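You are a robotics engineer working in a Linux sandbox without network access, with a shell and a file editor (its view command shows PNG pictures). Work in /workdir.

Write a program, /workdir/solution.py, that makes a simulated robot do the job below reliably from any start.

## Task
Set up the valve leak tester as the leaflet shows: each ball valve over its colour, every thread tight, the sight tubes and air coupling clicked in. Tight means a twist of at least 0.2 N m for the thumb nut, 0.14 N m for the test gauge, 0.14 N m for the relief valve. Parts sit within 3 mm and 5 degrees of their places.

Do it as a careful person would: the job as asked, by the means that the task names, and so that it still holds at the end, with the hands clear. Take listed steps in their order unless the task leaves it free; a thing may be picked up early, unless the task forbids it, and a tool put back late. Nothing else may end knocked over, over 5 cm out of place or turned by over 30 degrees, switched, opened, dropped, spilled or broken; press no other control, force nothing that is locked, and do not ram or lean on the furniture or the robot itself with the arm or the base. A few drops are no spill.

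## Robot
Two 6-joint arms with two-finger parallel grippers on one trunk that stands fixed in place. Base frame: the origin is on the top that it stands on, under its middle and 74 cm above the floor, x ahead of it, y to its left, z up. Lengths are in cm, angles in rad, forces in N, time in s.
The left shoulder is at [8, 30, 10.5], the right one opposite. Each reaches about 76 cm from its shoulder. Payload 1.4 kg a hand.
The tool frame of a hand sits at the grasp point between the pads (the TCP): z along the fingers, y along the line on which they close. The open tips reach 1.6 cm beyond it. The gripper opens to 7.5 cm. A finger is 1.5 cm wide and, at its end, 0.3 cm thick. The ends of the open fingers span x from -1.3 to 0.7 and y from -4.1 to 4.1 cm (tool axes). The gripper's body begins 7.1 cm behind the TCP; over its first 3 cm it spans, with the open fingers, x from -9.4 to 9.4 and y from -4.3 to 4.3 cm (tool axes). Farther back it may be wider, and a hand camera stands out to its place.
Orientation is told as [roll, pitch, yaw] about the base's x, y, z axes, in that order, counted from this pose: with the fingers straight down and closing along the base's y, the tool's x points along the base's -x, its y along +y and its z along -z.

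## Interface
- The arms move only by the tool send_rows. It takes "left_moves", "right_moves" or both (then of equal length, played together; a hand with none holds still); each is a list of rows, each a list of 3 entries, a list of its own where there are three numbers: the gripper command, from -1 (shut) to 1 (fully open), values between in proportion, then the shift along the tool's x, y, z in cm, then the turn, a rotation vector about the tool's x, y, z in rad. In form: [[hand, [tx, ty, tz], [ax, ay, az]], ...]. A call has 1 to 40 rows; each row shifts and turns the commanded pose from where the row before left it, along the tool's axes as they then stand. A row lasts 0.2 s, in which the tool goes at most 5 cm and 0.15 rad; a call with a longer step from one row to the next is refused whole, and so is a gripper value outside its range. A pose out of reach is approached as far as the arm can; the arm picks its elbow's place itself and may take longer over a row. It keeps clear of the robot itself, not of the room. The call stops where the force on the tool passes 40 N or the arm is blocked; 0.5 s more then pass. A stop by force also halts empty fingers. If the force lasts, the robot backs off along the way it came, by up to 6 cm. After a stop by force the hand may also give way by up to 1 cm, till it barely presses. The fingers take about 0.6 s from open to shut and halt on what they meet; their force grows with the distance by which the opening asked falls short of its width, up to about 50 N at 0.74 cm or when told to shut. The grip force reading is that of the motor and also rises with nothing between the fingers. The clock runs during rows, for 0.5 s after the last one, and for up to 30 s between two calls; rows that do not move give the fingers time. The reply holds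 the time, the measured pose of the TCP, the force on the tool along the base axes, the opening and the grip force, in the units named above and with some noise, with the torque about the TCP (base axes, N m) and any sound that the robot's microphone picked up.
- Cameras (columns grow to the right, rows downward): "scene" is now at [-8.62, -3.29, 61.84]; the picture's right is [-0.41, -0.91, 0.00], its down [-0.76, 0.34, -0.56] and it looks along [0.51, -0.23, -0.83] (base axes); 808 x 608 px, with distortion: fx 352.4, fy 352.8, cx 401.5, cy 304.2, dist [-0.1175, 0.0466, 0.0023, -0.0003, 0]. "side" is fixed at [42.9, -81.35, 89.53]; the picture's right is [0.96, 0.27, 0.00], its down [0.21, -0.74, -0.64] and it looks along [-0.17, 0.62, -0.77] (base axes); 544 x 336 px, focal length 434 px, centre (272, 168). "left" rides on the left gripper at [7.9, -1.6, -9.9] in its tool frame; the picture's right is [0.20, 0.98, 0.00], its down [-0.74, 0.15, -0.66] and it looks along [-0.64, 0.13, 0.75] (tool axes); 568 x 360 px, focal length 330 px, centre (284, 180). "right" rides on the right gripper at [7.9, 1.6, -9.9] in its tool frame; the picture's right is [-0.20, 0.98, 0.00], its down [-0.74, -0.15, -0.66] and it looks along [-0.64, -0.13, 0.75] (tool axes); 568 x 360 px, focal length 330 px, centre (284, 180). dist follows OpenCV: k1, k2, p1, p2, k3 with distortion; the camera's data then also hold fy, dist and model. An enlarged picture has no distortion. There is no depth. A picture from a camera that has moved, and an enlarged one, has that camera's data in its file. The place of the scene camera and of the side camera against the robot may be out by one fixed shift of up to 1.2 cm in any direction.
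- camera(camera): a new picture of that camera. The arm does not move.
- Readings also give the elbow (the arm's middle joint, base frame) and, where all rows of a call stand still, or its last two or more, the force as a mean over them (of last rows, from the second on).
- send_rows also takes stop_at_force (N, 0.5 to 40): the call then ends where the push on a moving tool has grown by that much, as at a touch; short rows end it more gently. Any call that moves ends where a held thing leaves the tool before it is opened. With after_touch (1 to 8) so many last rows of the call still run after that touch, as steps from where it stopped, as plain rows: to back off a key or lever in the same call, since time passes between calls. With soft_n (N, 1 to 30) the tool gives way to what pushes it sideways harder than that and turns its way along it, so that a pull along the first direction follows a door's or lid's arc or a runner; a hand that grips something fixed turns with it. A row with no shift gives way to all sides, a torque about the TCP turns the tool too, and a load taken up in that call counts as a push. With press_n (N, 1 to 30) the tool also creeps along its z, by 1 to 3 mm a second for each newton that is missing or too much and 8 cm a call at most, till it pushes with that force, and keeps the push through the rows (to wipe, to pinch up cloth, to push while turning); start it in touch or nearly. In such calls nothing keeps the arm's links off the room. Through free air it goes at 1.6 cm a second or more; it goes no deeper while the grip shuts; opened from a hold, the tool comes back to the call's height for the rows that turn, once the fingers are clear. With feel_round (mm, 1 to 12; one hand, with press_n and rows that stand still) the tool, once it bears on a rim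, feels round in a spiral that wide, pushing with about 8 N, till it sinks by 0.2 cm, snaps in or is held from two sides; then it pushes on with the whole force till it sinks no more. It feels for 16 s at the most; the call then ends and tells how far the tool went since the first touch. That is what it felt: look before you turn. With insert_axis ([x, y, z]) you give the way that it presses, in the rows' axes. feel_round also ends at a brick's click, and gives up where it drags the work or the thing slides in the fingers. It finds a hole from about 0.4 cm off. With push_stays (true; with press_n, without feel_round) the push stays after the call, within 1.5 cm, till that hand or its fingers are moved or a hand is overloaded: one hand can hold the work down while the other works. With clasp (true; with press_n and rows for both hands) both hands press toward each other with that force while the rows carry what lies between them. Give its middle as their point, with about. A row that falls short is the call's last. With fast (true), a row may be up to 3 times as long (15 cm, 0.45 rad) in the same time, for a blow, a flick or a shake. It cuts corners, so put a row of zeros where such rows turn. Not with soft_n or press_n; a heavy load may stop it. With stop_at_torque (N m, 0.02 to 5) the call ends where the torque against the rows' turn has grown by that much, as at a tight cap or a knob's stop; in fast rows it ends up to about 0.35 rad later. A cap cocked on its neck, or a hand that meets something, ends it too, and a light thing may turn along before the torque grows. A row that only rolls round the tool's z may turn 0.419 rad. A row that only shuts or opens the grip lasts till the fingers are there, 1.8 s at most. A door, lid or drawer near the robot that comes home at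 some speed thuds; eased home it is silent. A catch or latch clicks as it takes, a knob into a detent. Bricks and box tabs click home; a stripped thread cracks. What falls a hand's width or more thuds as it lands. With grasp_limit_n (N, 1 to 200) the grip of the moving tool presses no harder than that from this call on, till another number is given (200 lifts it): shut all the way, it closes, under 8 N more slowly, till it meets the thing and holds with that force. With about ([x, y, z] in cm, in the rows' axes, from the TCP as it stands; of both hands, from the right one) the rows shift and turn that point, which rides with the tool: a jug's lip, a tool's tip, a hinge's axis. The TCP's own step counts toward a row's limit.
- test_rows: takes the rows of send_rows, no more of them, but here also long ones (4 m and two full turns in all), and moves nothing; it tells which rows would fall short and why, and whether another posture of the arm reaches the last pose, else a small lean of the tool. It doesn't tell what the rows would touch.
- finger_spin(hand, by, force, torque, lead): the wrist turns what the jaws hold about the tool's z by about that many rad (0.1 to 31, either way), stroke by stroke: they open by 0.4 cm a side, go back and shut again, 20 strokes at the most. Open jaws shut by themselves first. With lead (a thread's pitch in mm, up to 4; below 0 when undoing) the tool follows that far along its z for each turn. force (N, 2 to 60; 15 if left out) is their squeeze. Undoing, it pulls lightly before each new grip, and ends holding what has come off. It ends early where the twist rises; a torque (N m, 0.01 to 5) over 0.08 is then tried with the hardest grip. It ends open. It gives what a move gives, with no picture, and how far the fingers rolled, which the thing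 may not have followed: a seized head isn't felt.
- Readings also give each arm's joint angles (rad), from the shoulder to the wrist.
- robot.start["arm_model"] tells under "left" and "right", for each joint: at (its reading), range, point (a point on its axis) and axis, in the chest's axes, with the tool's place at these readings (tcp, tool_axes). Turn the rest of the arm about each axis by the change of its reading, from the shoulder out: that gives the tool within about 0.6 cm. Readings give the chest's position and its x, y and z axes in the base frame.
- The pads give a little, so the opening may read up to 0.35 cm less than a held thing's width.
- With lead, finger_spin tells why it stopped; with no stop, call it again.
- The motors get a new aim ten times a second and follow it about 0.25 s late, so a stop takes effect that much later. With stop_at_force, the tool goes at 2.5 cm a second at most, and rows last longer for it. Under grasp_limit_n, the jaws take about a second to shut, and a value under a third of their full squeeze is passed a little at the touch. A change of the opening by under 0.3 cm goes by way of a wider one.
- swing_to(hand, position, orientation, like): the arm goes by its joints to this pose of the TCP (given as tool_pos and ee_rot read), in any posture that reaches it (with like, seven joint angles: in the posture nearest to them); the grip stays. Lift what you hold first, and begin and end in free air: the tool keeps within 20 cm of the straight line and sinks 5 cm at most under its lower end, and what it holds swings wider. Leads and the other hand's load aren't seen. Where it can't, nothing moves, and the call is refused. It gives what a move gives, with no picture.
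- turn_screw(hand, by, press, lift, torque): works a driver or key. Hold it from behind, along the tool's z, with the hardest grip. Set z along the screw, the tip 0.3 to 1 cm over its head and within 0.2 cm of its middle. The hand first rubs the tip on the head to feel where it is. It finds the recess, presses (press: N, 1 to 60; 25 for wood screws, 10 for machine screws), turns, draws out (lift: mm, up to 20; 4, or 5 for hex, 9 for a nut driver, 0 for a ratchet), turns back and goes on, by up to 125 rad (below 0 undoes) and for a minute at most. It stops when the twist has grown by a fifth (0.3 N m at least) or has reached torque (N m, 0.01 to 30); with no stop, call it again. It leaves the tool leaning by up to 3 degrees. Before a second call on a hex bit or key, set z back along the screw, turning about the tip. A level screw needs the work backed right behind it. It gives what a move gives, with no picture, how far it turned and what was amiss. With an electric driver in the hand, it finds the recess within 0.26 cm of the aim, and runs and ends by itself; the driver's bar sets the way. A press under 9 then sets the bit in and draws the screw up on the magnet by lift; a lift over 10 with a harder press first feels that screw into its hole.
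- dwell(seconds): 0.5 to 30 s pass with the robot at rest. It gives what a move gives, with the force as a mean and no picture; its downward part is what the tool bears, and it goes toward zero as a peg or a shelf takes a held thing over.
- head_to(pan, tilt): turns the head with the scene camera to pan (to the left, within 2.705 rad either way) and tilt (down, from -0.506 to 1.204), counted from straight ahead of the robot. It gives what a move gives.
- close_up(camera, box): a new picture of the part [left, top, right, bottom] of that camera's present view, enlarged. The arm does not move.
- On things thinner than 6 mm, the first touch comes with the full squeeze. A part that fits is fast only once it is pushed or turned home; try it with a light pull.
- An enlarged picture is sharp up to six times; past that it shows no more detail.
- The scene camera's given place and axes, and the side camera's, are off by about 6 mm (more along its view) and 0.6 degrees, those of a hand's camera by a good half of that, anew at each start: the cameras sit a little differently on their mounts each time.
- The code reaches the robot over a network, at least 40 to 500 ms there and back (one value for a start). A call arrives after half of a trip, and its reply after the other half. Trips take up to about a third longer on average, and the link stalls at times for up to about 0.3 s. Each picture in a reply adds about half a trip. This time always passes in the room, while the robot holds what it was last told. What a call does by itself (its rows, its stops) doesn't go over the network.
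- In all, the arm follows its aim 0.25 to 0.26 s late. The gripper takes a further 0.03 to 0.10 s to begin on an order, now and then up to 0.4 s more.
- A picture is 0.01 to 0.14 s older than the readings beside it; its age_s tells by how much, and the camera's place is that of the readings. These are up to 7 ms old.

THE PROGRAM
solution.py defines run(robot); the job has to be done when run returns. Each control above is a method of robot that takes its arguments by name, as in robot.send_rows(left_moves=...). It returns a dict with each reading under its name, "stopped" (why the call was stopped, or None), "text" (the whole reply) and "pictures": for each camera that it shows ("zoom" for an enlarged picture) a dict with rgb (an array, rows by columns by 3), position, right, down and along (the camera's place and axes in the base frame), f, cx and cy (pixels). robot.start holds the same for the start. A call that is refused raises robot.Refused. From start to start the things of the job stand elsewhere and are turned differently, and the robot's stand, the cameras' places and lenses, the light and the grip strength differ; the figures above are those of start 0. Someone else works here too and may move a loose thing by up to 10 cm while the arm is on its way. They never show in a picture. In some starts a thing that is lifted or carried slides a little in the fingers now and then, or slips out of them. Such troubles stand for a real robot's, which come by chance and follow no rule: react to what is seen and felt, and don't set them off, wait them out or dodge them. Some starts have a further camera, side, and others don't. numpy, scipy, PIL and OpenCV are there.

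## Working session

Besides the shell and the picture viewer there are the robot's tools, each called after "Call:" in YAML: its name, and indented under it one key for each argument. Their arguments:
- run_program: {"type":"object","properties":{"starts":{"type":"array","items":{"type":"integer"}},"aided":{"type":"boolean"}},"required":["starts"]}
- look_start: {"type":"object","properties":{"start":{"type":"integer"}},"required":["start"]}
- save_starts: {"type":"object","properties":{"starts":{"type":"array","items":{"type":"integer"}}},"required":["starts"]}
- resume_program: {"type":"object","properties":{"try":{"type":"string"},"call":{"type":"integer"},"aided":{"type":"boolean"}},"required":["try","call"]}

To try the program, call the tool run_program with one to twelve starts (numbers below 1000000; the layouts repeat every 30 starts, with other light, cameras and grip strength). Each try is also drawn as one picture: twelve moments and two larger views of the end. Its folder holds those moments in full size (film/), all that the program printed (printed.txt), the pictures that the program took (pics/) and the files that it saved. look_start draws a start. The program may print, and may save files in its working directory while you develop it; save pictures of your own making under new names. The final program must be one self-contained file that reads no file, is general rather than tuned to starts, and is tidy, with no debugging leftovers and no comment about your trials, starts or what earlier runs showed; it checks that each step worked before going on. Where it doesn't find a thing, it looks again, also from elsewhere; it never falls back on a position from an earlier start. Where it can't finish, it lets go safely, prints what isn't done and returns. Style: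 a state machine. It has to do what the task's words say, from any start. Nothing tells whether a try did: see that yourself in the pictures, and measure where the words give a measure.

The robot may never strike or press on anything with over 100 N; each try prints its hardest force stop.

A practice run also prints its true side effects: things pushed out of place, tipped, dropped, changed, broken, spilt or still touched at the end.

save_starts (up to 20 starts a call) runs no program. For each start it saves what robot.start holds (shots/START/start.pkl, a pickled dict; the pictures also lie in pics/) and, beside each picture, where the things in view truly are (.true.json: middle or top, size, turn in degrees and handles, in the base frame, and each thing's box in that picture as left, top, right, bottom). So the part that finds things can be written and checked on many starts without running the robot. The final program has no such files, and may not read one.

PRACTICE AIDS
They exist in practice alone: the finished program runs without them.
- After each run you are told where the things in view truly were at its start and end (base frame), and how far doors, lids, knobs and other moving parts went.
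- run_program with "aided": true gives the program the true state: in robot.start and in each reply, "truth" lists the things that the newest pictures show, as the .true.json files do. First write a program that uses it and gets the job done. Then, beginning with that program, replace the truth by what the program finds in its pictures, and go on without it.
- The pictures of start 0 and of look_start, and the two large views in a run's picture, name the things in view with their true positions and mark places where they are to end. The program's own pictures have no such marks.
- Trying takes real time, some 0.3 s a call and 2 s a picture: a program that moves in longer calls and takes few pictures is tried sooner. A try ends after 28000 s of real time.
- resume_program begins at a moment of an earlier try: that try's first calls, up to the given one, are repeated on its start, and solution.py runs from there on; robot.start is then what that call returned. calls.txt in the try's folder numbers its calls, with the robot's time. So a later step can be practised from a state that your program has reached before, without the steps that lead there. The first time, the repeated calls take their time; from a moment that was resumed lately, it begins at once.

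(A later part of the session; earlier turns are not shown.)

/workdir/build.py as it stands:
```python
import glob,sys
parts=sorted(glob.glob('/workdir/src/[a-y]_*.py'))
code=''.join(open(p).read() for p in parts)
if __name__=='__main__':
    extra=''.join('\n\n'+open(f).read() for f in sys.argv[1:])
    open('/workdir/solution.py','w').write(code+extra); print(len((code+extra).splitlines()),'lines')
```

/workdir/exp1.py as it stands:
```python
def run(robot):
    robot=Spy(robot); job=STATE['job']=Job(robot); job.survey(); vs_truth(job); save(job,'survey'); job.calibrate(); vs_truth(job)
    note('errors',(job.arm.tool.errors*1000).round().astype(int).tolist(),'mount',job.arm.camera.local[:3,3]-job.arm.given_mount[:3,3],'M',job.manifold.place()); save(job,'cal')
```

Call:
run_program:
  starts: [1,6]
  aided: true

```text
start 1: the program ran to its end; ended at 48 s after 27 calls; force stops 0; side effects: none; picture: runs/009_start1/film.png
truly, at the start (base frame, cm): ball valve middle [17.1, 58.0, 2.3], turned -166.0 degrees; ball valve middle [20.4, 63.5, 2.3], turned -166.0 degrees; ball valve middle [22.7, 54.6, 2.3], turned -166.0 degrees; ball valve middle [16.0, 62.4, 2.3], turned -166.0 degrees; ball valve middle [21.5, 59.1, 2.3], turned -166.0 degrees; ball valve middle [18.2, 53.5, 2.3], turned -166.0 degrees; clamp plate middle [41.5, 36.0, 1.8], turned -83.0 degrees; thumb nut middle [29.1, 58.5, 0.8], turned 159.0 degrees; sight tube middle [20.9, 10.2, 3.8], turned -154.0 degrees; sight tube middle [23.0, 6.0, 3.8], turned -154.0 degrees; sight tube middle [25.0, 1.9, 3.8], turned -154.0 degrees; sight tube middle [25.1, 12.2, 3.8], turned -154.0 degrees; sight tube middle [27.1, 8.0, 3.8], turned -154.0 degrees; sight tube middle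 [29.1, 3.9, 3.8], turned -154.0 degrees; test gauge middle [40.7, 3.8, 2.6], turned -61.0 degrees; relief valve middle [38.2, 8.2, 2.7], turned -61.0 degrees
truly, at the end (base frame, cm): ball valve middle [17.1, 58.0, 2.3], turned -166.0 degrees; ball valve middle [20.4, 63.5, 2.3], turned -166.0 degrees; ball valve middle [22.7, 54.6, 2.3], turned -166.0 degrees; ball valve middle [16.0, 62.4, 2.3], turned -166.0 degrees; ball valve middle [21.5, 59.1, 2.3], turned -166.0 degrees; ball valve middle [18.2, 53.5, 2.3], turned -166.0 degrees; clamp plate middle [41.5, 36.0, 1.8], turned -83.0 degrees; thumb nut middle [41.0, 55.9, 0.8], turned 152.0 degrees; sight tube middle [20.9, 10.2, 3.8], turned -154.0 degrees; sight tube middle [23.0, 6.0, 3.8], turned -154.0 degrees; sight tube middle [25.0, 1.9, 3.8], turned -154.0 degrees; sight tube middle [25.1, 12.2, 3.8], turned -154.0 degrees; sight tube middle [27.1, 8.0, 3.8], turned -154.0 degrees; sight tube middle [29.1, 3.9, 3.8], turned -154.0 degrees; test gauge middle [40.7, 3.8, 2.6], turned -61.0 degrees; relief valve middle [38.2, 8.2, 2.7], turned -61.0 degrees
missing ['valve tray', 'nut', 'nut']

start 6: the program ran to its end; ended at 43 s after 30 calls; force stops 0; side effects: none; picture: runs/009_start6/film.png
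truly, at the start (base frame, cm): ball valve middle [10.1, -15.5, 2.3], turned -106.0 degrees; ball valve middle [7.0, -9.7, 2.3], turned -106.0 degrees; ball valve middle [15.9, -12.4, 2.3], turned -106.0 degrees; ball valve middle [5.7, -14.2, 2.3], turned -106.0 degrees; ball valve middle [11.5, -11.1, 2.3], turned -106.0 degrees; ball valve middle [14.6, -16.8, 2.3], turned -106.0 degrees; clamp plate middle [42.5, -3.4, 1.8], turned -31.0 degrees; thumb nut middle [17.6, 13.9, 0.8], turned -141.0 degrees; thumb nut middle [15.2, 4.9, 0.8], turned -156.0 degrees; sight tube middle [39.6, -31.0, 3.8], turned -169.0 degrees; sight tube middle [40.5, -35.5, 3.8], turned -169.0 degrees; sight tube middle [41.3, -40.0, 3.8], turned -169.0 degrees; sight tube middle [44.1, -30.1, 3.8], turned -169.0 degrees; sight tube middle [45.0, -34.6, 3.8], turned -169.0 degrees; sight tube middle [45.8, -39.1, 3.8], turned -169.0 degrees; test gauge middle [61.4, -24.3, 2.6], turned -39.0 degrees
truly, at the end (base frame, cm): ball valve middle [10.1, -15.5, 2.3], turned -106.0 degrees; ball valve middle [7.0, -9.7, 2.3], turned -106.0 degrees; ball valve middle [15.9, -12.4, 2.3], turned -106.0 degrees; ball valve middle [5.7, -14.2, 2.3], turned -106.0 degrees; ball valve middle [11.5, -11.1, 2.3], turned -106.0 degrees; ball valve middle [14.6, -16.8, 2.3], turned -106.0 degrees; clamp plate middle [42.5, -3.4, 1.8], turned -31.0 degrees; thumb nut middle [17.6, 13.9, 0.8], turned -141.0 degrees; thumb nut middle [15.2, 4.9, 0.8], turned -156.0 degrees; sight tube middle [39.6, -31.0, 3.8], turned -169.0 degrees; sight tube middle [40.5, -35.5, 3.8], turned -169.0 degrees; sight tube middle [41.3, -40.0, 3.8], turned -169.0 degrees; sight tube middle [44.1, -30.1, 3.8], turned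 -169.0 degrees; sight tube middle [45.0, -34.6, 3.8], turned -169.0 degrees; sight tube middle [45.8, -39.1, 3.8], turned -169.0 degrees; test gauge middle [61.4, -24.3, 2.6], turned -39.0 degrees
missing ['nut', 'nut']
```

```bash
cd /workdir; ls; wc -l src/*.py dev.py exp1.py build.py; ls runs/009_start1 runs/009_start6
```

```text
base0.py
base1.py
build.py
cal1.py
cal2.py
col0.py
dev.py
dev_fit.py
dev_fit2.py
dev_models.py
exp1.py
exp_self.py
fin1.py
fin2.py
geo1.py
geo2.py
kin0.py
lag0.py
mont.py
pics
runs
shots
solution.py
src
start0
t1.py
t2.py
t_col.py
t_find.py
t_self.py
t_self2.py
tmp
truth.py
vis0.py
  149 src/a_head.py
  100 src/b_shape.py
  128 src/c_models.py
  127 src/d_view.py
  295 src/e_world.py
  197 src/f_arm.py
  199 src/g_job.py
   56 dev.py
    3 exp1.py
    6 build.py
 1260 total
runs/009_start1:
calls.txt
ck_19_survey.pkl
ck_27_cal.pkl
film
film.png
log.txt
pics
printed.txt
solution.py
v002.jpg
v003.jpg
v004.jpg
v005.jpg
v006.jpg
v007.jpg
v008.jpg
v009.jpg
v010.jpg
v011.jpg
v013.jpg
v014.jpg
v015.jpg
v016.jpg
v017.jpg
v018.jpg
v019.jpg
v020.jpg

runs/009_start6:
calls.txt
ck_22_survey.pkl
ck_30_cal.pkl
film
film.png
log.txt
pics
printed.txt
solution.py
v002.jpg
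v003.jpg
v004.jpg
v005.jpg
v006.jpg
v007.jpg
v008.jpg
v009.jpg
v010.jpg
v011.jpg
v012.jpg
v014.jpg
v015.jpg
v016.jpg
v017.jpg
v018.jpg
v019.jpg
v020.jpg
v021.jpg
v022.jpg
v023.jpg
```

```bash
cd /workdir; cat src/a_head.py src/b_shape.py src/c_models.py
```

```text
"""Sets up the valve leak tester: valves, clamp plate, thumb nuts, fittings, sight tubes.

Lengths are in cm, angles in rad, forces in N.  Every thing has a small edge and colour
model.  A Kalman filter fits these models to the pictures and, along with the places of
the things, learns how far the arm and its camera are from what the motors read.
"""
import cv2
import numpy as np
from scipy.spatial import ConvexHull
from scipy.spatial.transform import Rotation

PI = np.pi
UP = np.array([0., 0., 1.])
FINGERS_DOWN = np.diag([-1., 1., -1.])


# ---------------------------------------------------------------- frames

def rot(vector):
    return cv2.Rodrigues(np.asarray(vector, float))[0]


def rot_x(angle):
    return rot([angle, 0, 0])


def rot_y(angle):
    return rot([0, angle, 0])


def rot_z(angle):
    return rot([0, 0, angle])


def turn_of(matrix):
    return Rotation.from_matrix(matrix).as_rotvec()


def frame(place=(0, 0, 0), axes=np.eye(3)):
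    pose = np.eye(4)
    pose[:3, :3], pose[:3, 3] = axes, place
    return pose


def inverse(pose):
    return frame(-pose[:3, :3].T @ pose[:3, 3], pose[:3, :3].T)


def apply(pose, points):
    return np.asarray(points, float) @ pose[:3, :3].T + pose[:3, 3]


def shifted(pose, step):
    return frame(pose[:3, 3] + step, pose[:3, :3])


def norm(vector):
    return np.linalg.norm(vector, axis=-1)


def unit(vector):
    return vector / (norm(vector)[..., None] + 1e-12)


def lean_of(pose):
    """Angle between the z axis of a pose and the vertical."""
    return np.arccos(np.clip(pose[2, 2], -1, 1))


# ---------------------------------------------------------------- kinematics

class Kinematics:
    """Joints: yaw, shoulder, elbow, wrist pitch, wrist yaw, roll; alike for both arms."""
    LOW = np.array([-2.58, -1.535, 0.30, -1.535, 0.035, -2.059])
    HIGH = np.array([2.58, 2.059, 3.054, 1.535, 3.106, 2.059])
    WRIST_TO_TCP = np.array([-4.4, 0, -16.63])
    LINK_MASSES = (1.3, 1.0, 0.45, 0.4, 0.7)

    def __init__(self, hand):
        self.side = 1. if hand == 'left' else -1.
        self.base = np.array([6, 30 * self.side, 10.5])

    def from_reading(self, angles):
        q = np.array(angles, float)[[0, 1, 3, 4, 5, 6]]
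        q[0] *= -self.side
        q[4] = self.side * (q[4] - PI / 2) + PI / 2
        q[5] *= self.side
        return q

    def chain(self, q):
        """The tool's pose, and a point and the axis of each joint."""
        column = rot_z(q[0])
        shoulder = self.base + column @ [2, 0, 0]
        upper = column @ rot_y(q[1])
        elbow = shoulder + upper @ [0, 0, 26.4]
        fore = upper @ rot_y(q[2] - PI / 2)
        pitch = elbow + fore @ [24.5, 0, 6.0]
        link = fore @ rot_y(q[3] - PI / 2)
        wrist = pitch + link @ [0, 0, -7.4]
        hand = link @ rot_x(q[4] - PI / 2) @ rot_z(q[5])
        tool = frame(wrist + hand @ self.WRIST_TO_TCP, hand @ FINGERS_DOWN)
        points = np.array([self.base, shoulder, elbow, pitch, wrist, wrist])
        axes = np.array([UP, column[:, 1], column[:, 1], column[:, 1], link[:, 0], hand[:, 2]])
        return tool, points, axes

    def forward(self, q):
        return self.chain(q)[0]

    def solve(self, tool):
        """Joint angles for a pose; the elbow falls below its range if the pose is too far."""
        hand = tool[:3, :3] @ FINGERS_DOWN
        wrist = tool[:3, 3] - hand @ self.WRIST_TO_TCP - self.base
        yaw = np.arctan2(wrist[1], wrist[0])
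        local = rot_z(-yaw) @ hand
        pitch = np.arctan2(local[0, 2], local[2, 2])
        out = np.hypot(wrist[0], wrist[1]) - 2 + 7.4 * np.sin(pitch)
        high = wrist[2] + 7.4 * np.cos(pitch)
        upper, fore = 26.4, np.hypot(24.5, 6)
        bend = np.arccos(np.clip((out ** 2 + high ** 2 - upper ** 2 - fore ** 2) / (2 * upper * fore), -1, 1))
        shoulder = np.arctan2(out, high) - np.arctan2(fore * np.sin(bend), upper + fore * np.cos(bend))
        elbow = bend + np.arctan2(6, 24.5)
        return np.array([yaw, shoulder, elbow, pitch + PI - shoulder - elbow,
                         PI / 2 - np.arcsin(np.clip(local[1, 2], -1, 1)), np.arctan2(local[1, 0], local[1, 1])])

    def margin(self, q):
        return min((q - self.LOW).min(), (self.HIGH - q).min())

    def weight_torques(self, q):
        tool, points, axes = self.chain(q)
        centres = [(points[1] + points[2]) / 2, (points[2] + points[3]) / 2, points[3], points[4],
                   apply(tool, [-3, 0, -9])]
        torques = np.zeros(6)
        for link, (mass, centre) in enumerate(zip(self.LINK_MASSES, centres)):
            lever = (np.cross(centre - points, -0.098 * mass * UP) * axes).sum(1)
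            torques[:link + 2] += lever[:link + 2]
        return torques

    def bearing(self, place):
        return np.arctan2(place[1] - self.base[1], place[0] - self.base[0])

    def distance(self, place):
        return norm(np.asarray(place)[:2] - self.base[:2])

    def around(self, bearing, distance, height):
        return np.array([self.base[0] + distance * np.cos(bearing), self.base[1] + distance * np.sin(bearing), height])

    def pose(self, place, yaw=0., tilt=0.):
        """Fingers down, turned by yaw from the outward direction and tipped about the closing line."""
        return frame(place, rot_z(self.bearing(place) + yaw) @ rot_y(-tilt) @ FINGERS_DOWN)


# ---------------------------------------------------------------- models of the things

MAT, GREY, BLACK, ORANGE, GREEN, BLUE, RED, BRASS, ANY_VALVE = range(9)
VALVE_COLOURS = {BLACK: 'black', ORANGE: 'orange', GREEN: 'green'}


def ring(radius, height, centre=(0, 0), count=24):
    angle = (np.arange(count) + .5) * 2 * PI / count
    outward = np.c_[np.cos(angle), np.sin(angle), np.zeros(count)]
    return outward * radius + [*centre, height], outward


class Shape:
    """Edges, coloured spots and solids of one rigid thing, in its own frame."""

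    def __init__(self):
        self.edges = np.zeros((0, 9))     # point, direction, side from which it shows
        self.spots = np.zeros((0, 7))     # point, side from which it shows, colour
        self.walls = []                   # cylinders whose outline shows: x, y, radius, bottom, top
        self.drums = []                   # cylinders that hide what lies behind
        self.blocks = []                  # convex solids, as planes

    def add_edges(self, points, direction, side=(0, 0, 0)):
        self.edges = np.vstack([self.edges, np.hstack(np.broadcast_arrays(points, direction, side))])

    def add_spots(self, points, colour, side=UP):
        points, side = np.broadcast_arrays(np.atleast_2d(points), side)
        self.spots = np.vstack([self.spots, np.c_[points, side, np.full(len(points), colour)]])

    def line(self, start, end, count, trim=.4):
        start, end = np.array(start, float), np.array(end, float)
        along = trim + (np.arange(count) + .5) / count * (norm(end - start) - 2 * trim)
        self.add_edges(start + along[:, None] * unit(end - start), unit(end - start))

    def outline(self, corners, height, counts, trim=.4):
        for start, end, count in zip(corners, corners[1:] + corners[:1], counts):
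            self.line([*start, height], [*end, height], count, trim)

    def circle(self, radius, height, centre=(0, 0), count=20, facing=0):
        points, outward = ring(radius, height, centre, count)
        self.add_edges(points, np.cross(UP, outward), outward * facing)

    def solid(self, corners):
        planes = np.unique(np.round(ConvexHull(corners).equations, 5), axis=0)
        self.blocks.append(planes + [0, 0, 0, .03])

    def box(self, xs, ys, zs):
        self.solid([(x, y, z) for x in xs for y in ys for z in zs])

    def slab(self, half_length, half_width, bottom, top, counts, trim):
        corners = [(-half_length, -half_width), (half_length, -half_width),
                   (half_length, half_width), (-half_length, half_width)]
        self.outline(corners, top, counts * 2, trim)
        self.box((-half_length, half_length), (-half_width, half_width), (bottom, top))

    def drum(self, radius, bottom, top, colour=None, centre=(0, 0), count=24, solid=True, rims=(1, 0)):
        """A cylinder; of each rim the near half (1), far half (-1), all (0) or nothing (None) shows."""
        self.walls.append((*centre, radius, bottom, top))
        if solid:
            self.drums.append((*centre, radius - .03, bottom + .02, top - .02))
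        for height, facing in zip((bottom, top), rims):
            if facing is not None:
                self.circle(radius, height, centre, count, facing)
        if colour is not None:
            points, outward = ring(radius, (bottom + top) / 2, centre, 12)
            self.add_spots(points, colour, outward)

    def face(self, radius, height, colour, centre=(0, 0), count=10):
        self.add_spots(ring(radius, height, centre, count)[0], colour)

    def edges_from(self, eye):
        """All edges as seen from a point, with the outlines of the cylinders."""
        edges = [self.edges]
        for x, y, radius, bottom, top in self.walls:
            to_eye = eye[:2] - [x, y]
            spread = np.arccos(min(1., radius / (norm(to_eye) + 1e-9)))
            count = 1 if top - bottom < .55 else 5
            heights = bottom + (np.arange(count) + 1) / (count + 1) * (top - bottom)
            for angle in np.arctan2(to_eye[1], to_eye[0]) + np.array([-spread, spread]):
                edges.append([[x + radius * np.cos(angle), y + radius * np.sin(angle), z, 0, 0, 1, 0, 0, 0]
                              for z in heights])
        return np.vstack(edges)

    def hides(self, eye, points):
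        """Which of the points lie behind this shape, seen from the eye."""
        rays = points - eye + 1e-9
        hidden = np.zeros(len(points), bool)
        for planes in self.blocks:
            slope = rays @ planes[:, :3].T
            reach = -(planes[:, :3] @ eye + planes[:, 3]) / slope
            hidden |= np.where(slope < 0, reach, 0).max(1).clip(0) < np.where(slope > 0, reach, 1).min(1).clip(None, 1)
        for x, y, radius, bottom, top in self.drums:
            offset, square = eye[:2] - [x, y], (rays[:, :2] ** 2).sum(1)
            middle = -(rays[:, :2] @ offset) / square
            half = np.sqrt((middle ** 2 - (offset @ offset - radius ** 2) / square).clip(0))
            levels = (np.array([[bottom], [top]]) - eye[2]) / rays[:, 2]
            hidden |= np.maximum(middle - half, levels.min(0)).clip(0) < np.minimum(middle + half, levels.max(0)).clip(None, 1)
        return hidden


BLOCK_TOP = 3.0
HOLES = [3.6 * (i - 2.5) for i in range(6)]
STUDS = (-13.8, 13.8)
PORTS = {'gauge': (-7.8, 6.4), 'relief valve': (1.0, 6.4), 'coupling': (8.4, 6.4)}
FLANGE = 0.25
PLATE_THICKNESS = 1.2


def manifold_shape():
    """Origin: on the top face, amid the six holes; x towards the air port, y towards the ports."""
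    shape = Shape()
    shape.outline([(-15.45, -2.82), (15.45, -2.82), (15.45, 2.82), (10.83, 2.82), (10.83, 8.87),
                   (-10.83, 8.87), (-10.83, 2.82), (-15.45, 2.82)], 0, (60, 12, 9, 12, 44, 12, 9, 12))
    shape.outline([(-15.63, -2.97), (15.63, -2.97), (15.63, 9.03), (-15.63, 9.03)], -2.07, (0, 16, 30, 16))
    shape.box((-15.45, 15.45), (-2.82, 2.82), (-BLOCK_TOP, 0))
    shape.box((-10.83, 10.83), (0, 8.87), (-BLOCK_TOP, 0))
    for x in HOLES:
        shape.circle(.64, 0, (x, 0))
    for port in PORTS.values():
        shape.circle(.52, 0, port)
    for x in STUDS:
        shape.drum(.385, 0, 3.0, centre=(x, 0), count=12, rims=(1, None))
        shape.circle(.4, -1.77, (np.sign(x) * 13.46, 6.5), 12)
    shape.add_spots([(x, y, 0) for x in np.linspace(-14.5, 14.5, 9) for y in (-2, 2)], GREY)
    shape.add_spots([(x, y, 0) for x in np.linspace(-10, 10, 7) for y in (4.5, 8)], GREY)
    shape.add_spots([(x, y, -2) for x in (-14.7, 14.7) for y in (5, 8.3)], GREY)
    return shape


def plate_shape():
    """Origin: in the middle of the underside."""
    shape = Shape()
    shape.slab(15.2, 2.2, 0, PLATE_THICKNESS, (50, 8), .7)
    for x in HOLES:
        shape.circle(1.025, PLATE_THICKNESS, (x, 0), 24)
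    for x in STUDS:
        shape.circle(.43, PLATE_THICKNESS, (x, 0), 16)
    shape.add_spots([(x, y, PLATE_THICKNESS) for x in np.linspace(-14.4, 14.4, 9) for y in (-1.5, 1.5)], RED)
    return shape


def tray_shape(half_length, half_width, height, pockets):
    """Origin: in the middle of the top face."""
    shape = Shape()
    shape.slab(half_length, half_width, -height, 0, (26, int(4 * half_width)), .6)
    spots = np.array([(x, y, 0) for x in np.linspace(-1, 1, 7) * (half_length - .45)
                      for y in np.linspace(-1, 1, 5 if half_width > 3 else 2) * (half_width - .4)])
    shape.add_spots([spot for spot in spots if norm(np.array(pockets) - spot[:2]).min() > 1.7], GREY)
    return shape


def valve_shape(colour):
    """The turned parts have their origin on the axis, at the shoulder on which they sit."""
    shape = Shape()
    shape.drum(.58, -1.7, 0, rims=(None, None))
    shape.drum(1.325, 0, .24, count=28, rims=(1, -1))
    shape.drum(.645, .24, 1.58, colour, count=16, rims=(1, None))
    shape.circle(.55, 1.67, count=16, facing=-1)
    shape.circle(.16, 1.67, count=8)
    shape.face(1., .24, colour)
    shape.face(.38, 1.67, colour, count=4)
    return shape


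def nut_shape():
    shape = Shape()
    shape.drum(1.33, .63, 1.5, count=32, rims=(1, None))
    shape.circle(1.28, 1.5, count=32)
    shape.circle(.475, 1.5, count=16)
    shape.face(.88, 1.5, BRASS, count=12)
    return shape


def gauge_shape():
    shape = Shape()
    shape.drum(2.09, .85, 2.8, BLACK, count=40, rims=(1, None))
    shape.circle(2.06, 2.8, count=40, facing=-1)
    shape.circle(1.9, 2.8, count=40)
    shape.face(1.1, 2.8, GREY)
    return shape


def relief_shape():
    shape = Shape()
    shape.drums.append((0, 0, .7, 0, 1.6))
    shape.drum(1.28, 1.57, 2.7, count=32)
    shape.drum(.385, 2.7, 3.02, count=12)
    shape.face(.85, 2.7, BRASS, count=12)
    return shape


def coupling_shape():
    shape = Shape()
    shape.drum(.85, 0, 2.07, count=20)
    shape.drum(.8, 2.12, 2.43, count=20, rims=(None, 0))
    shape.circle(.385, 2.43, count=12)
    shape.face(.58, 2.43, BLUE)
    return shape


def tube_shape():
    shape = Shape()
    shape.drum(1.275, 0, .85, BLUE, count=28, rims=(1, -1))
    shape.drum(1.03, 4.98, 5.28, count=28, solid=False, rims=(1, -1))
    shape.circle(.78, 5.28, count=24, facing=1)
    shape.circle(.78, 4.98, count=24, facing=-1)
    shape.face(.9, 5.2, BLUE, count=12)
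    return shape


def finger_shape(side):
    """In tool axes, y counted from the finger's inner face."""
    def corners(*points):
        return np.array(points) * [1, side, 1]
    tip_out, knee, heel, root = corners((.56, .3, 1.78), (.6, .76, -.92), (.66, 2.47, -5.14), (.66, 2.47, -5.9))
    tip_in, tip_far, slant, back = corners((.56, 0, 1.78), (-.46, 0, 1.78), (-1.7, .02, .5), (-4.81, .22, -3))
    far_out = corners((-.46, .2, 1.78), (-1.7, .4, .5), (-4.81, 1, -3))
    middle_in, root_in = corners((.59, .12, -.92), (.66, .34, -5.9))
    shape = Shape()
    for start, end, count in ((tip_out, knee, 20), (knee, heel, 30), (tip_in, tip_far, 6), (tip_far, slant, 12),
                              (slant, back, 30), (tip_in, root_in, 28)):
        shape.line(start, end, count, .15)
    shape.line(tip_out, tip_in, 3, .07)
    shape.solid([tip_out, knee, middle_in, tip_in, tip_far, slant, *far_out[:2]])
    shape.solid([knee, middle_in, heel, root, root_in, slant, back, *far_out[1:]])
    return shape
```

```bash
cd /workdir; cat src/d_view.py src/e_world.py
```

```text
# ---------------------------------------------------------------- pictures

def log_colour(rgb):
    """Per pixel: red against green, blue against green, and the brightest channel, as logarithms."""
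    level = np.log(rgb.astype(np.float32) + 6)
    return np.dstack([level[..., 0] - level[..., 1], level[..., 2] - level[..., 1], level.max(2)])


def mat_colour(rgb):
    """The colour of the green bench mat, which serves as this camera's white balance."""
    colours = log_colour(cv2.blur(rgb, (5, 5)))[::3, ::3].reshape(-1, 3)
    greenness = -(colours[:, 0] + colours[:, 1]) / 2
    colours = colours[(greenness > .11) & (greenness < .32) & (colours[:, 2] > 4)]
    if len(colours) < 1500:
        return None
    centre = np.median(colours, 0)
    for _ in range(4):
        spread = norm((colours - centre)[:, :2])
        centre = np.median(colours[spread <= np.percentile(spread, 60)], 0)
    return centre


def ramp(value, zero, one):
    return np.clip((value - zero) / (one - zero), 0, 1)


class View:
    """One picture, freed of distortion, with its colour and edge maps."""

    def __init__(self, picture, mat, eye):
        rgb = picture['rgb']
        self.eye, self.mat = eye, mat
        self.focal = picture['f']
        self.centre = np.array([picture['cx'] - .5, picture['cy'] - .5])
        if picture.get('dist') is not None:
            ideal = np.array([[self.focal, 0, self.centre[0]], [0, self.focal, self.centre[1]], [0, 0, 1]])
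            lens = ideal.copy()
            lens[1, 1] = picture.get('fy', self.focal)
            rgb = cv2.undistort(rgb, lens, np.array(picture['dist'], float), None, ideal)
        self.rgb = rgb
        self.size = np.array(rgb.shape[1::-1])
        self.smooth = cv2.GaussianBlur(np.sqrt(rgb.astype(np.float32) / 255), (0, 0), .7)
        self.colours = self.classify()
        self.edge_maps = None

    @staticmethod
    def given_pose(picture):
        left, _, right = np.linalg.svd(np.array([picture['right'], picture['down'], picture['along']], float).T)
        return frame(picture['position'], left @ right)

    def classify(self):
        red, blue, light = np.moveaxis(log_colour(cv2.GaussianBlur(self.rgb, (0, 0), .8)) - self.mat, 2, 0)
        red, blue = red - .2, blue - .08
        green, tint = -(red + blue) / 2, np.hypot(red, blue)
        maps = {MAT: ramp(np.hypot(red + .2, blue + .08), .16, .08) * ramp(light, -1.2, -.9),
                GREY: ramp(green, .1, .06) * ramp(tint, .3, .2) * ramp(light, -.75, -.5),
                BLACK: ramp(light, -.6, -.85) * ramp(tint, .4, .3),
                ORANGE: ramp(red, .25, .4) * ramp(blue, -.25, -.4),
                GREEN: ramp(green, .28, .42) * ramp(red, -.25, -.4),
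                BLUE: ramp(blue, .15, .35) * ramp(red, .15, 0),
                RED: ramp(red, .35, .6) * ramp(blue, -.45, -.3),
                BRASS: ramp(blue, -.18, -.33) * ramp(red, -.2, -.08) * ramp(red, .45, .3)}
        maps[ANY_VALVE] = np.max([maps[colour] for colour in VALVE_COLOURS], 0)
        return np.array([maps[colour] for colour in sorted(maps)], np.float32)

    def pixels(self, points):
        """Pixels of points that are given in the camera's frame."""
        return points[..., :2] / np.maximum(points[..., 2:], 1e-3) * self.focal + self.centre

    def project(self, points):
        return self.pixels(apply(inverse(self.eye.pose()), points))

    def contains(self, pixels, border=4):
        return ((pixels > border) & (pixels < self.size - 1 - border)).all(-1)

    def colour_at(self, pixels, colours):
        column, row = pixels.round().astype(int).T
        return self.colours[colours, row, column]

    def nearest_edges(self, pixels, normals, spread):
        """For each pixel the offset along its normal to a nearby edge, and a weight of trust."""
        reach = int(np.ceil(2.5 * spread))
        steps = np.arange(-2 * reach - 2, 2 * reach + 3) * .5
        along = normals[:, ::-1] * [1, -1]
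        profile = 0
        for aside in (-1, 0, 1):
            at = (pixels[:, None] + aside * along[:, None] + steps[:, None] * normals[:, None]).astype(np.float32)
            profile = profile + cv2.remap(self.smooth, at[..., 0], at[..., 1], cv2.INTER_LINEAR,
                                          borderMode=cv2.BORDER_REPLICATE) / 3
        slope = profile[:, 2:] - profile[:, :-2]
        strength = np.sqrt(slope.mean(2) ** 2 + 4 * slope.var(2))
        before, here, after = strength[:, :-2], strength[:, 1:-1], strength[:, 2:]
        peak = (here >= before) & (here > after)
        offsets = steps[2:-2] + .25 * peak * (before - after) / np.minimum(before - 2 * here + after, -1e-9)
        weights = peak * here ** 2 / (here ** 2 + .015 ** 2) * np.exp(-.5 * (offsets / spread) ** 2)
        best = np.arange(len(pixels)), weights.argmax(1)
        return offsets[best], weights[best]

    def edge_map(self, direction):
        """How strongly each pixel lies on an edge whose normal has one of eight directions."""
        if self.edge_maps is None:
            dx, dy = (cv2.Sobel(self.smooth, cv2.CV_32F, *order) / 8 for order in ((1, 0), (0, 1)))
            xx, xy, yy = (dx * dx).mean(2), (dx * dy).mean(2), (dy * dy).mean(2)
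            self.edge_maps = []
            for angle in np.arange(8) * PI / 8:
                cos, sin = float(np.cos(angle)), float(np.sin(angle))
                across = (cos * cos * xx + 2 * cos * sin * xy + sin * sin * yy).clip(0)
                edge = (np.sqrt(across) - np.sqrt((xx + yy - across).clip(0))).clip(0)
                self.edge_maps.append(cv2.GaussianBlur(edge / (edge + .01), (0, 0), 1.3))
        return self.edge_maps[direction]

    def best_shift(self, pixels, normals, spots, colours, reach):
        """The shift in the picture at which the given edges and coloured spots match best."""
        def summed(layers, indices, places):
            total = np.zeros((2 * reach + 1,) * 2, np.float32)
            inside = self.contains(places, 0)
            for index in np.unique(indices[inside]):
                layer = np.pad(layers(index), reach)
                for x, y in places[inside & (indices == index)].round().astype(int):
                    total += layer[y:y + 2 * reach + 1, x:x + 2 * reach + 1]
            return total / max(len(places), 1)
        directions = np.round(np.arctan2(normals[:, 1], normals[:, 0]) / PI * 8).astype(int) % 8
        score = summed(self.edge_map, directions, pixels) + .4 * summed(self.colours.__getitem__, colours, spots)
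        row, column = np.unravel_index(score.argmax(), score.shape)
        return np.array([column - reach, row - reach]), score.max()


# ---------------------------------------------------------------- the filter

FIXED = (0, 0, 0, 0, 0, 0)
ROUGHLY_PLACED = (1., 1., .02, .002, .002, .1)
SEATED = (.03, .03, .02, .01, .01, 0)


class Node:
    """A thing or camera whose pose in its parent's frame is estimated."""

    def __init__(self, world, name, parent, local, doubt, shape=None):
        self.world, self.name, self.shape = world, name, shape
        self.slots = world.new_slots(6)
        self.put(parent, local, doubt)
        world.nodes.append(self)

    def put(self, parent, local, doubt):
        self.parent, self.local = parent, local
        self.world.forget(self.slots, doubt)

    def move_to(self, parent, pose, doubt):
        """Hangs the node on another parent; the pose is given in the base frame."""
        self.put(parent, inverse(parent.pose()) @ pose if parent else pose, doubt)

    def loosen(self, doubt):
        self.world.covariance[self.slots, self.slots] += np.square(doubt)

    def stepped(self):
        step = self.world.step[self.slots]
        return frame(self.local[:3, 3] + step[:3], rot(step[3:]) @ self.local[:3, :3])

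    def commit(self):
        self.local = self.stepped()

    def pose(self):
        return self.parent.pose() @ self.stepped() if self.parent else self.stepped()

    def place(self):
        return self.pose()[:3, 3]

    def family(self):
        return [self] + [member for node in self.world.nodes if node.parent is self for member in node.family()]

    def add_slopes(self, slopes, points, directions):
        """Adds how far points on this node go along the directions for a step of each unknown."""
        axes = self.parent.pose()[:3, :3] if self.parent else np.eye(3)
        slopes[:, self.slots] += np.c_[directions @ axes, np.cross(points - self.place(), directions) @ axes]
        if self.parent:
            self.parent.add_slopes(slopes, points, directions)


class Tool:
    """The true pose of the tool: the joint readings plus offset, sag, play and a passing error."""
    OFFSET = np.full(6, .035)
    SAG = np.array([0, .012, .008, .008, .008, 0])
    PLAY = np.array([.004, .002, .002, .002, .004, .004])
    PASSING = np.array([.002, .002, .002, .003, .003, .004])
    name, shape, parent = 'tool', None, None

    def __init__(self, world, kinematics, joints):
        self.world, self.kinematics = world, kinematics
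        self.slots = world.new_slots(24)
        world.forget(self.slots, np.r_[self.OFFSET, self.SAG, self.PLAY, self.PASSING])
        self.errors = np.zeros((4, 6))
        self.joints, self.sides, self.cache = joints, np.zeros(6), (None, None)
        world.nodes.append(self)

    def factors(self, joints, sides):
        sag = self.kinematics.weight_torques(joints) / [1, 5, 5, 2, 1, 1] - [0, 1.2, 1, 0, 0, 0]
        return np.array([np.ones(6), sag, sides, np.ones(6)])

    def set_joints(self, joints, sides):
        self.kept(np.exp(-np.abs(joints - self.joints).max() / .5 - np.abs(sides - self.sides) / 4))
        self.joints, self.sides, self.cache = joints, sides.copy(), (None, None)

    def kept(self, share):
        """Keeps a share of the passing error and makes room for a new one."""
        slots, covariance = self.slots[18:], self.world.covariance
        self.errors[3] *= share
        covariance[slots] *= np.reshape(share, (-1, 1))
        covariance[:, slots] *= share
        covariance[slots, slots] += (1 - np.square(share)) * self.PASSING ** 2
        self.cache = (None, None)

    def state(self):
        errors = self.errors + self.world.step[self.slots].reshape(4, 6)
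        if self.cache[0] != errors.tobytes():
            factors = self.factors(self.joints, self.sides)
            self.cache = errors.tobytes(), (*self.kinematics.chain(self.joints + (errors * factors).sum(0)), factors)
        return self.cache[1]

    def pose(self):
        return self.state()[0]

    def commit(self):
        self.errors += self.world.step[self.slots].reshape(4, 6)

    def joints_for(self, pose, sides):
        """The readings at which the tool truly has this pose."""
        true = self.kinematics.solve(pose)
        return true - (self.errors * self.factors(true, sides)).sum(0)

    def add_slopes(self, slopes, points, directions):
        _, origins, axes, factors = self.state()
        per_joint = (np.cross(points[:, None] - origins, directions[:, None]) * axes).sum(2)
        slopes[:, self.slots] += (per_joint[:, None] * factors).reshape(-1, 24)


class Sight:
    """The edges and spots of one thing that a view should show."""

    def __init__(self, view, thing, screens):
        self.view, self.thing = view, thing
        pose, camera = thing.pose(), view.eye.pose()
        eye = apply(inverse(pose), camera[:3, 3])
        edges, spots = thing.shape.edges_from(eye), thing.shape.spots
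        points, sides = np.vstack([edges[:, :3], spots[:, :3]]), np.vstack([edges[:, 6:], spots[:, 3:6]])
        placed = apply(pose, points)
        seen = apply(inverse(camera), placed)
        pixels = view.pixels(seen)
        shown = (((eye - points) * sides).sum(1) >= 0) & (seen[:, 2] > 3) & view.contains(pixels)
        if view.eye.parent:
            shown &= seen[:, 1] < .4 * seen[:, 2]
        for screen, to_screen in screens:
            if shown.any():
                shown[shown] = ~screen.shape.hides(apply(to_screen, camera[:3, 3]), apply(to_screen, placed[shown]))
        self.edges, self.spots = edges[shown[:len(edges)]], spots[shown[len(edges):]]

    def edge_pixels(self):
        pose = self.thing.pose()
        pixels = self.view.project(apply(pose, self.edges[:, :3]))
        ahead = self.view.project(apply(pose, self.edges[:, :3] + .01 * self.edges[:, 3:6]))
        return pixels, unit(ahead - pixels)[:, ::-1] * [-1, 1]

    def spot_pixels(self):
        return self.view.project(apply(self.thing.pose(), self.spots[:, :3])), self.spots[:, 6].astype(int)

    def slopes(self, local_points, normals):
        """How far the pixels of these points go along the normals for a step of each unknown."""
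        points, camera = apply(self.thing.pose(), local_points), self.view.eye.pose()
        seen = apply(inverse(camera), points)
        directions = np.c_[np.broadcast_to(normals, (len(seen), 2)), -(normals * seen[:, :2]).sum(1) / seen[:, 2]]
        directions = directions * self.view.focal / seen[:, 2:] @ camera[:3, :3].T
        slopes = np.zeros((len(points), len(self.thing.world.step)))
        self.thing.add_slopes(slopes, points, directions)
        self.view.eye.add_slopes(slopes, points, -directions)
        return slopes

    def edge_match(self):
        return self.view.nearest_edges(*self.edge_pixels(), 1.2)[1] if len(self.edges) else np.zeros(0)

    def colour_match(self):
        return self.view.colour_at(*self.spot_pixels())


class World:
    """All estimated poses with their joint covariance."""

    def __init__(self):
        self.nodes, self.covariance, self.step = [], np.zeros((0, 0)), np.zeros(0)
        self.random = np.random.default_rng(0)

    def new_slots(self, count):
        self.covariance, self.step = np.pad(self.covariance, (0, count)), np.pad(self.step, (0, count))
        return np.arange(len(self.step) - count, len(self.step))

    def forget(self, slots, doubt):
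        self.covariance[slots], self.covariance[:, slots] = 0, 0
        self.covariance[slots, slots] = np.square(doubt)

    def sights(self, view, things):
        screens = [(node, inverse(node.pose())) for node in self.nodes if node.shape]
        return [Sight(view, thing, screens) for thing in things if thing.shape]

    def rate(self, view, things):
        """How well edges and colours match as things stand, and how many edge points show."""
        sights = self.sights(view, things)
        edges = np.concatenate([sight.edge_match() for sight in sights])
        colours = np.concatenate([sight.colour_match() for sight in sights])
        return edges.mean() if len(edges) else 0., colours.mean() if len(colours) > 2 else 1., len(edges)

    def solve(self, slopes, offsets, weights):
        """The most likely step for these offsets; returns the covariance that goes with it."""
        used = np.flatnonzero(np.abs(slopes).max(0) > 1e-6)
        part, spread = slopes[:, used], self.covariance[:, used]
        information = part.T @ (part * weights[:, None])
        gain = spread @ np.linalg.inv(np.eye(len(used)) + information @ spread[used])
        self.step = gain @ (part.T @ (weights * (offsets + part @ self.step[used])))
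        covariance = self.covariance - gain @ information @ spread.T
        return (covariance + covariance.T) / 2

    def guesses(self, view, sights):
        """Steps that bring the things near their match, from a search as wide as the doubt."""
        edges = [sight.edge_pixels() for sight in sights]
        spots = [sight.spot_pixels() for sight in sights]
        pixels, normals = (np.concatenate(parts) for parts in zip(*edges))
        spot_pixels, colours = (np.concatenate(parts) for parts in zip(*spots))
        slopes = np.array([np.vstack([sight.slopes(getattr(sight, kind)[:, :3], axis)
                                      for kind in ('edges', 'spots') for sight in sights]) for axis in np.eye(2)])
        values, vectors = np.linalg.eigh(self.covariance)
        samples = (vectors * np.sqrt(values.clip(0))) @ self.random.normal(size=(len(values), 40))
        moves = (slopes @ samples).T
        warps = moves - moves.mean(1, keepdims=True)
        reach = int(np.clip(3 * moves.mean(1).std(0).max() + 5, 6, 90))
        count = int(np.clip(2 * warps.var(), 1, 40))
        warps[0] = 0
        found = []
        for warp in warps[:count]:
            shift, score = view.best_shift(pixels + warp[:len(pixels)], normals, spot_pixels + warp[len(pixels):],
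                                           colours, reach)
            found.append((score, (warp + shift).T.ravel()))
        steps = []
        for _, offsets in sorted(found, key=lambda pair: -pair[0])[:1 + count // 10]:
            self.step = np.zeros_like(self.step)
            self.solve(slopes.reshape(len(offsets), -1), offsets, np.full(len(offsets), 5 / len(offsets)))
            steps.append(self.step)
        return steps

    def refine(self, view, things):
        covariance = self.covariance
        for spreads in ((3, 2.2, 1.6), (1.3, 1.1, 1.)):
            sights = [sight for sight in self.sights(view, things) if len(sight.edges)]
            for spread in spreads if sights else ():
                edges = [sight.edge_pixels() for sight in sights]
                slopes = np.vstack([sight.slopes(sight.edges[:, :3], edge[1]) for sight, edge in zip(sights, edges)])
                offsets, weights = view.nearest_edges(*(np.concatenate(parts) for parts in zip(*edges)), spread)
                covariance = self.solve(slopes, offsets, weights / spread ** 2 / (1 + len(weights) / 150))
        return covariance

    def fit(self, view, things, least=.55, keep=True):
        """Fits the things to the view; returns the match, or 0 and changes nothing if it is poor."""
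        sights = self.sights(view, things)
        if sum(len(sight.edges) for sight in sights) < 25:
            return 0.
        best = (0., None, None)
        for step in self.guesses(view, sights):
            self.step = step
            covariance = self.refine(view, things)
            edges, colours, count = self.rate(view, things)
            if count >= 25 and colours > .5 and edges > max(least, best[0]):
                best = (edges, self.step, covariance)
        if best[0] and keep:
            _, self.step, self.covariance = best
            for node in self.nodes:
                node.commit()
        self.step = np.zeros_like(self.step)
        return best[0]


def search(view, thing, centre, radius, cell=.4, turns=72):
    """Slides and turns a thing's colours over the bench; returns the best scores with their poses."""
    pose, members = thing.pose(), thing.family()
    groups = []
    for member in members:
        spots = member.shape.spots[member.shape.spots[:, 5] > .5]
        points = apply(inverse(pose) @ member.pose(), spots[:, :3]) + pose[2, 3] * UP
        groups.append((int(spots[0, 6]), points, 1 if member is thing else 1.5 / (len(members) - 1)))
    low, high = groups[0][1].min(0) - 2.2, groups[0][1].max(0) + 2.2
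    rim = [(x, y, (low[2] + high[2]) / 4) for i, x in enumerate(np.linspace(low[0], high[0], 8))
           for j, y in enumerate(np.linspace(low[1], high[1], 4)) if i in (0, 7) or j in (0, 3)]
    groups.append((MAT, np.array(rim), 1))
    inner = int(radius / cell)
    border = int(max(norm(group[1][:, :2]).max() for group in groups) / cell) + 2
    ticks = np.arange(-inner - border, inner + border + 1) * cell
    grid = np.dstack(np.meshgrid(ticks + centre[0], ticks + centre[1], indexing='ij'))
    layers = {}

    def layer(colour, height):
        if (colour, height) not in layers:
            pixels = view.project(np.dstack([grid, np.full(grid.shape[:2], height)])).astype(np.float32)
            flat = cv2.remap(view.colours[colour], pixels[..., 0], pixels[..., 1], cv2.INTER_LINEAR)
            layers[colour, height] = cv2.GaussianBlur(flat, (0, 0), .6)
        return layers[colour, height]

    size = 2 * inner + 1
    scores, yaws = np.zeros((size, size), np.float32), np.zeros((size, size))
    for yaw in np.arange(turns) * 2 * PI / turns:
        score = np.ones_like(scores)
        for colour, points, weight in groups:
            total = np.zeros_like(scores)
            for x, y, z in points @ rot_z(yaw).T:
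                row, column = border + round(x / cell), border + round(y / cell)
                total += layer(colour, round(z * 2) / 2)[row:row + size, column:column + size]
            score *= (total / len(points)) ** weight
        yaws[score > scores] = yaw
        scores = np.maximum(scores, score)
    found = []
    for _ in range(4):
        row, column = np.unravel_index(scores.argmax(), scores.shape)
        found.append((scores[row, column] ** (1 / sum(group[2] for group in groups)),
                      frame([*grid[row + border, column + border], pose[2, 3]], rot_z(yaws[row, column]))))
        cv2.circle(scores, (int(column), int(row)), int(2.6 / cell), 0, -1)
    return found
```

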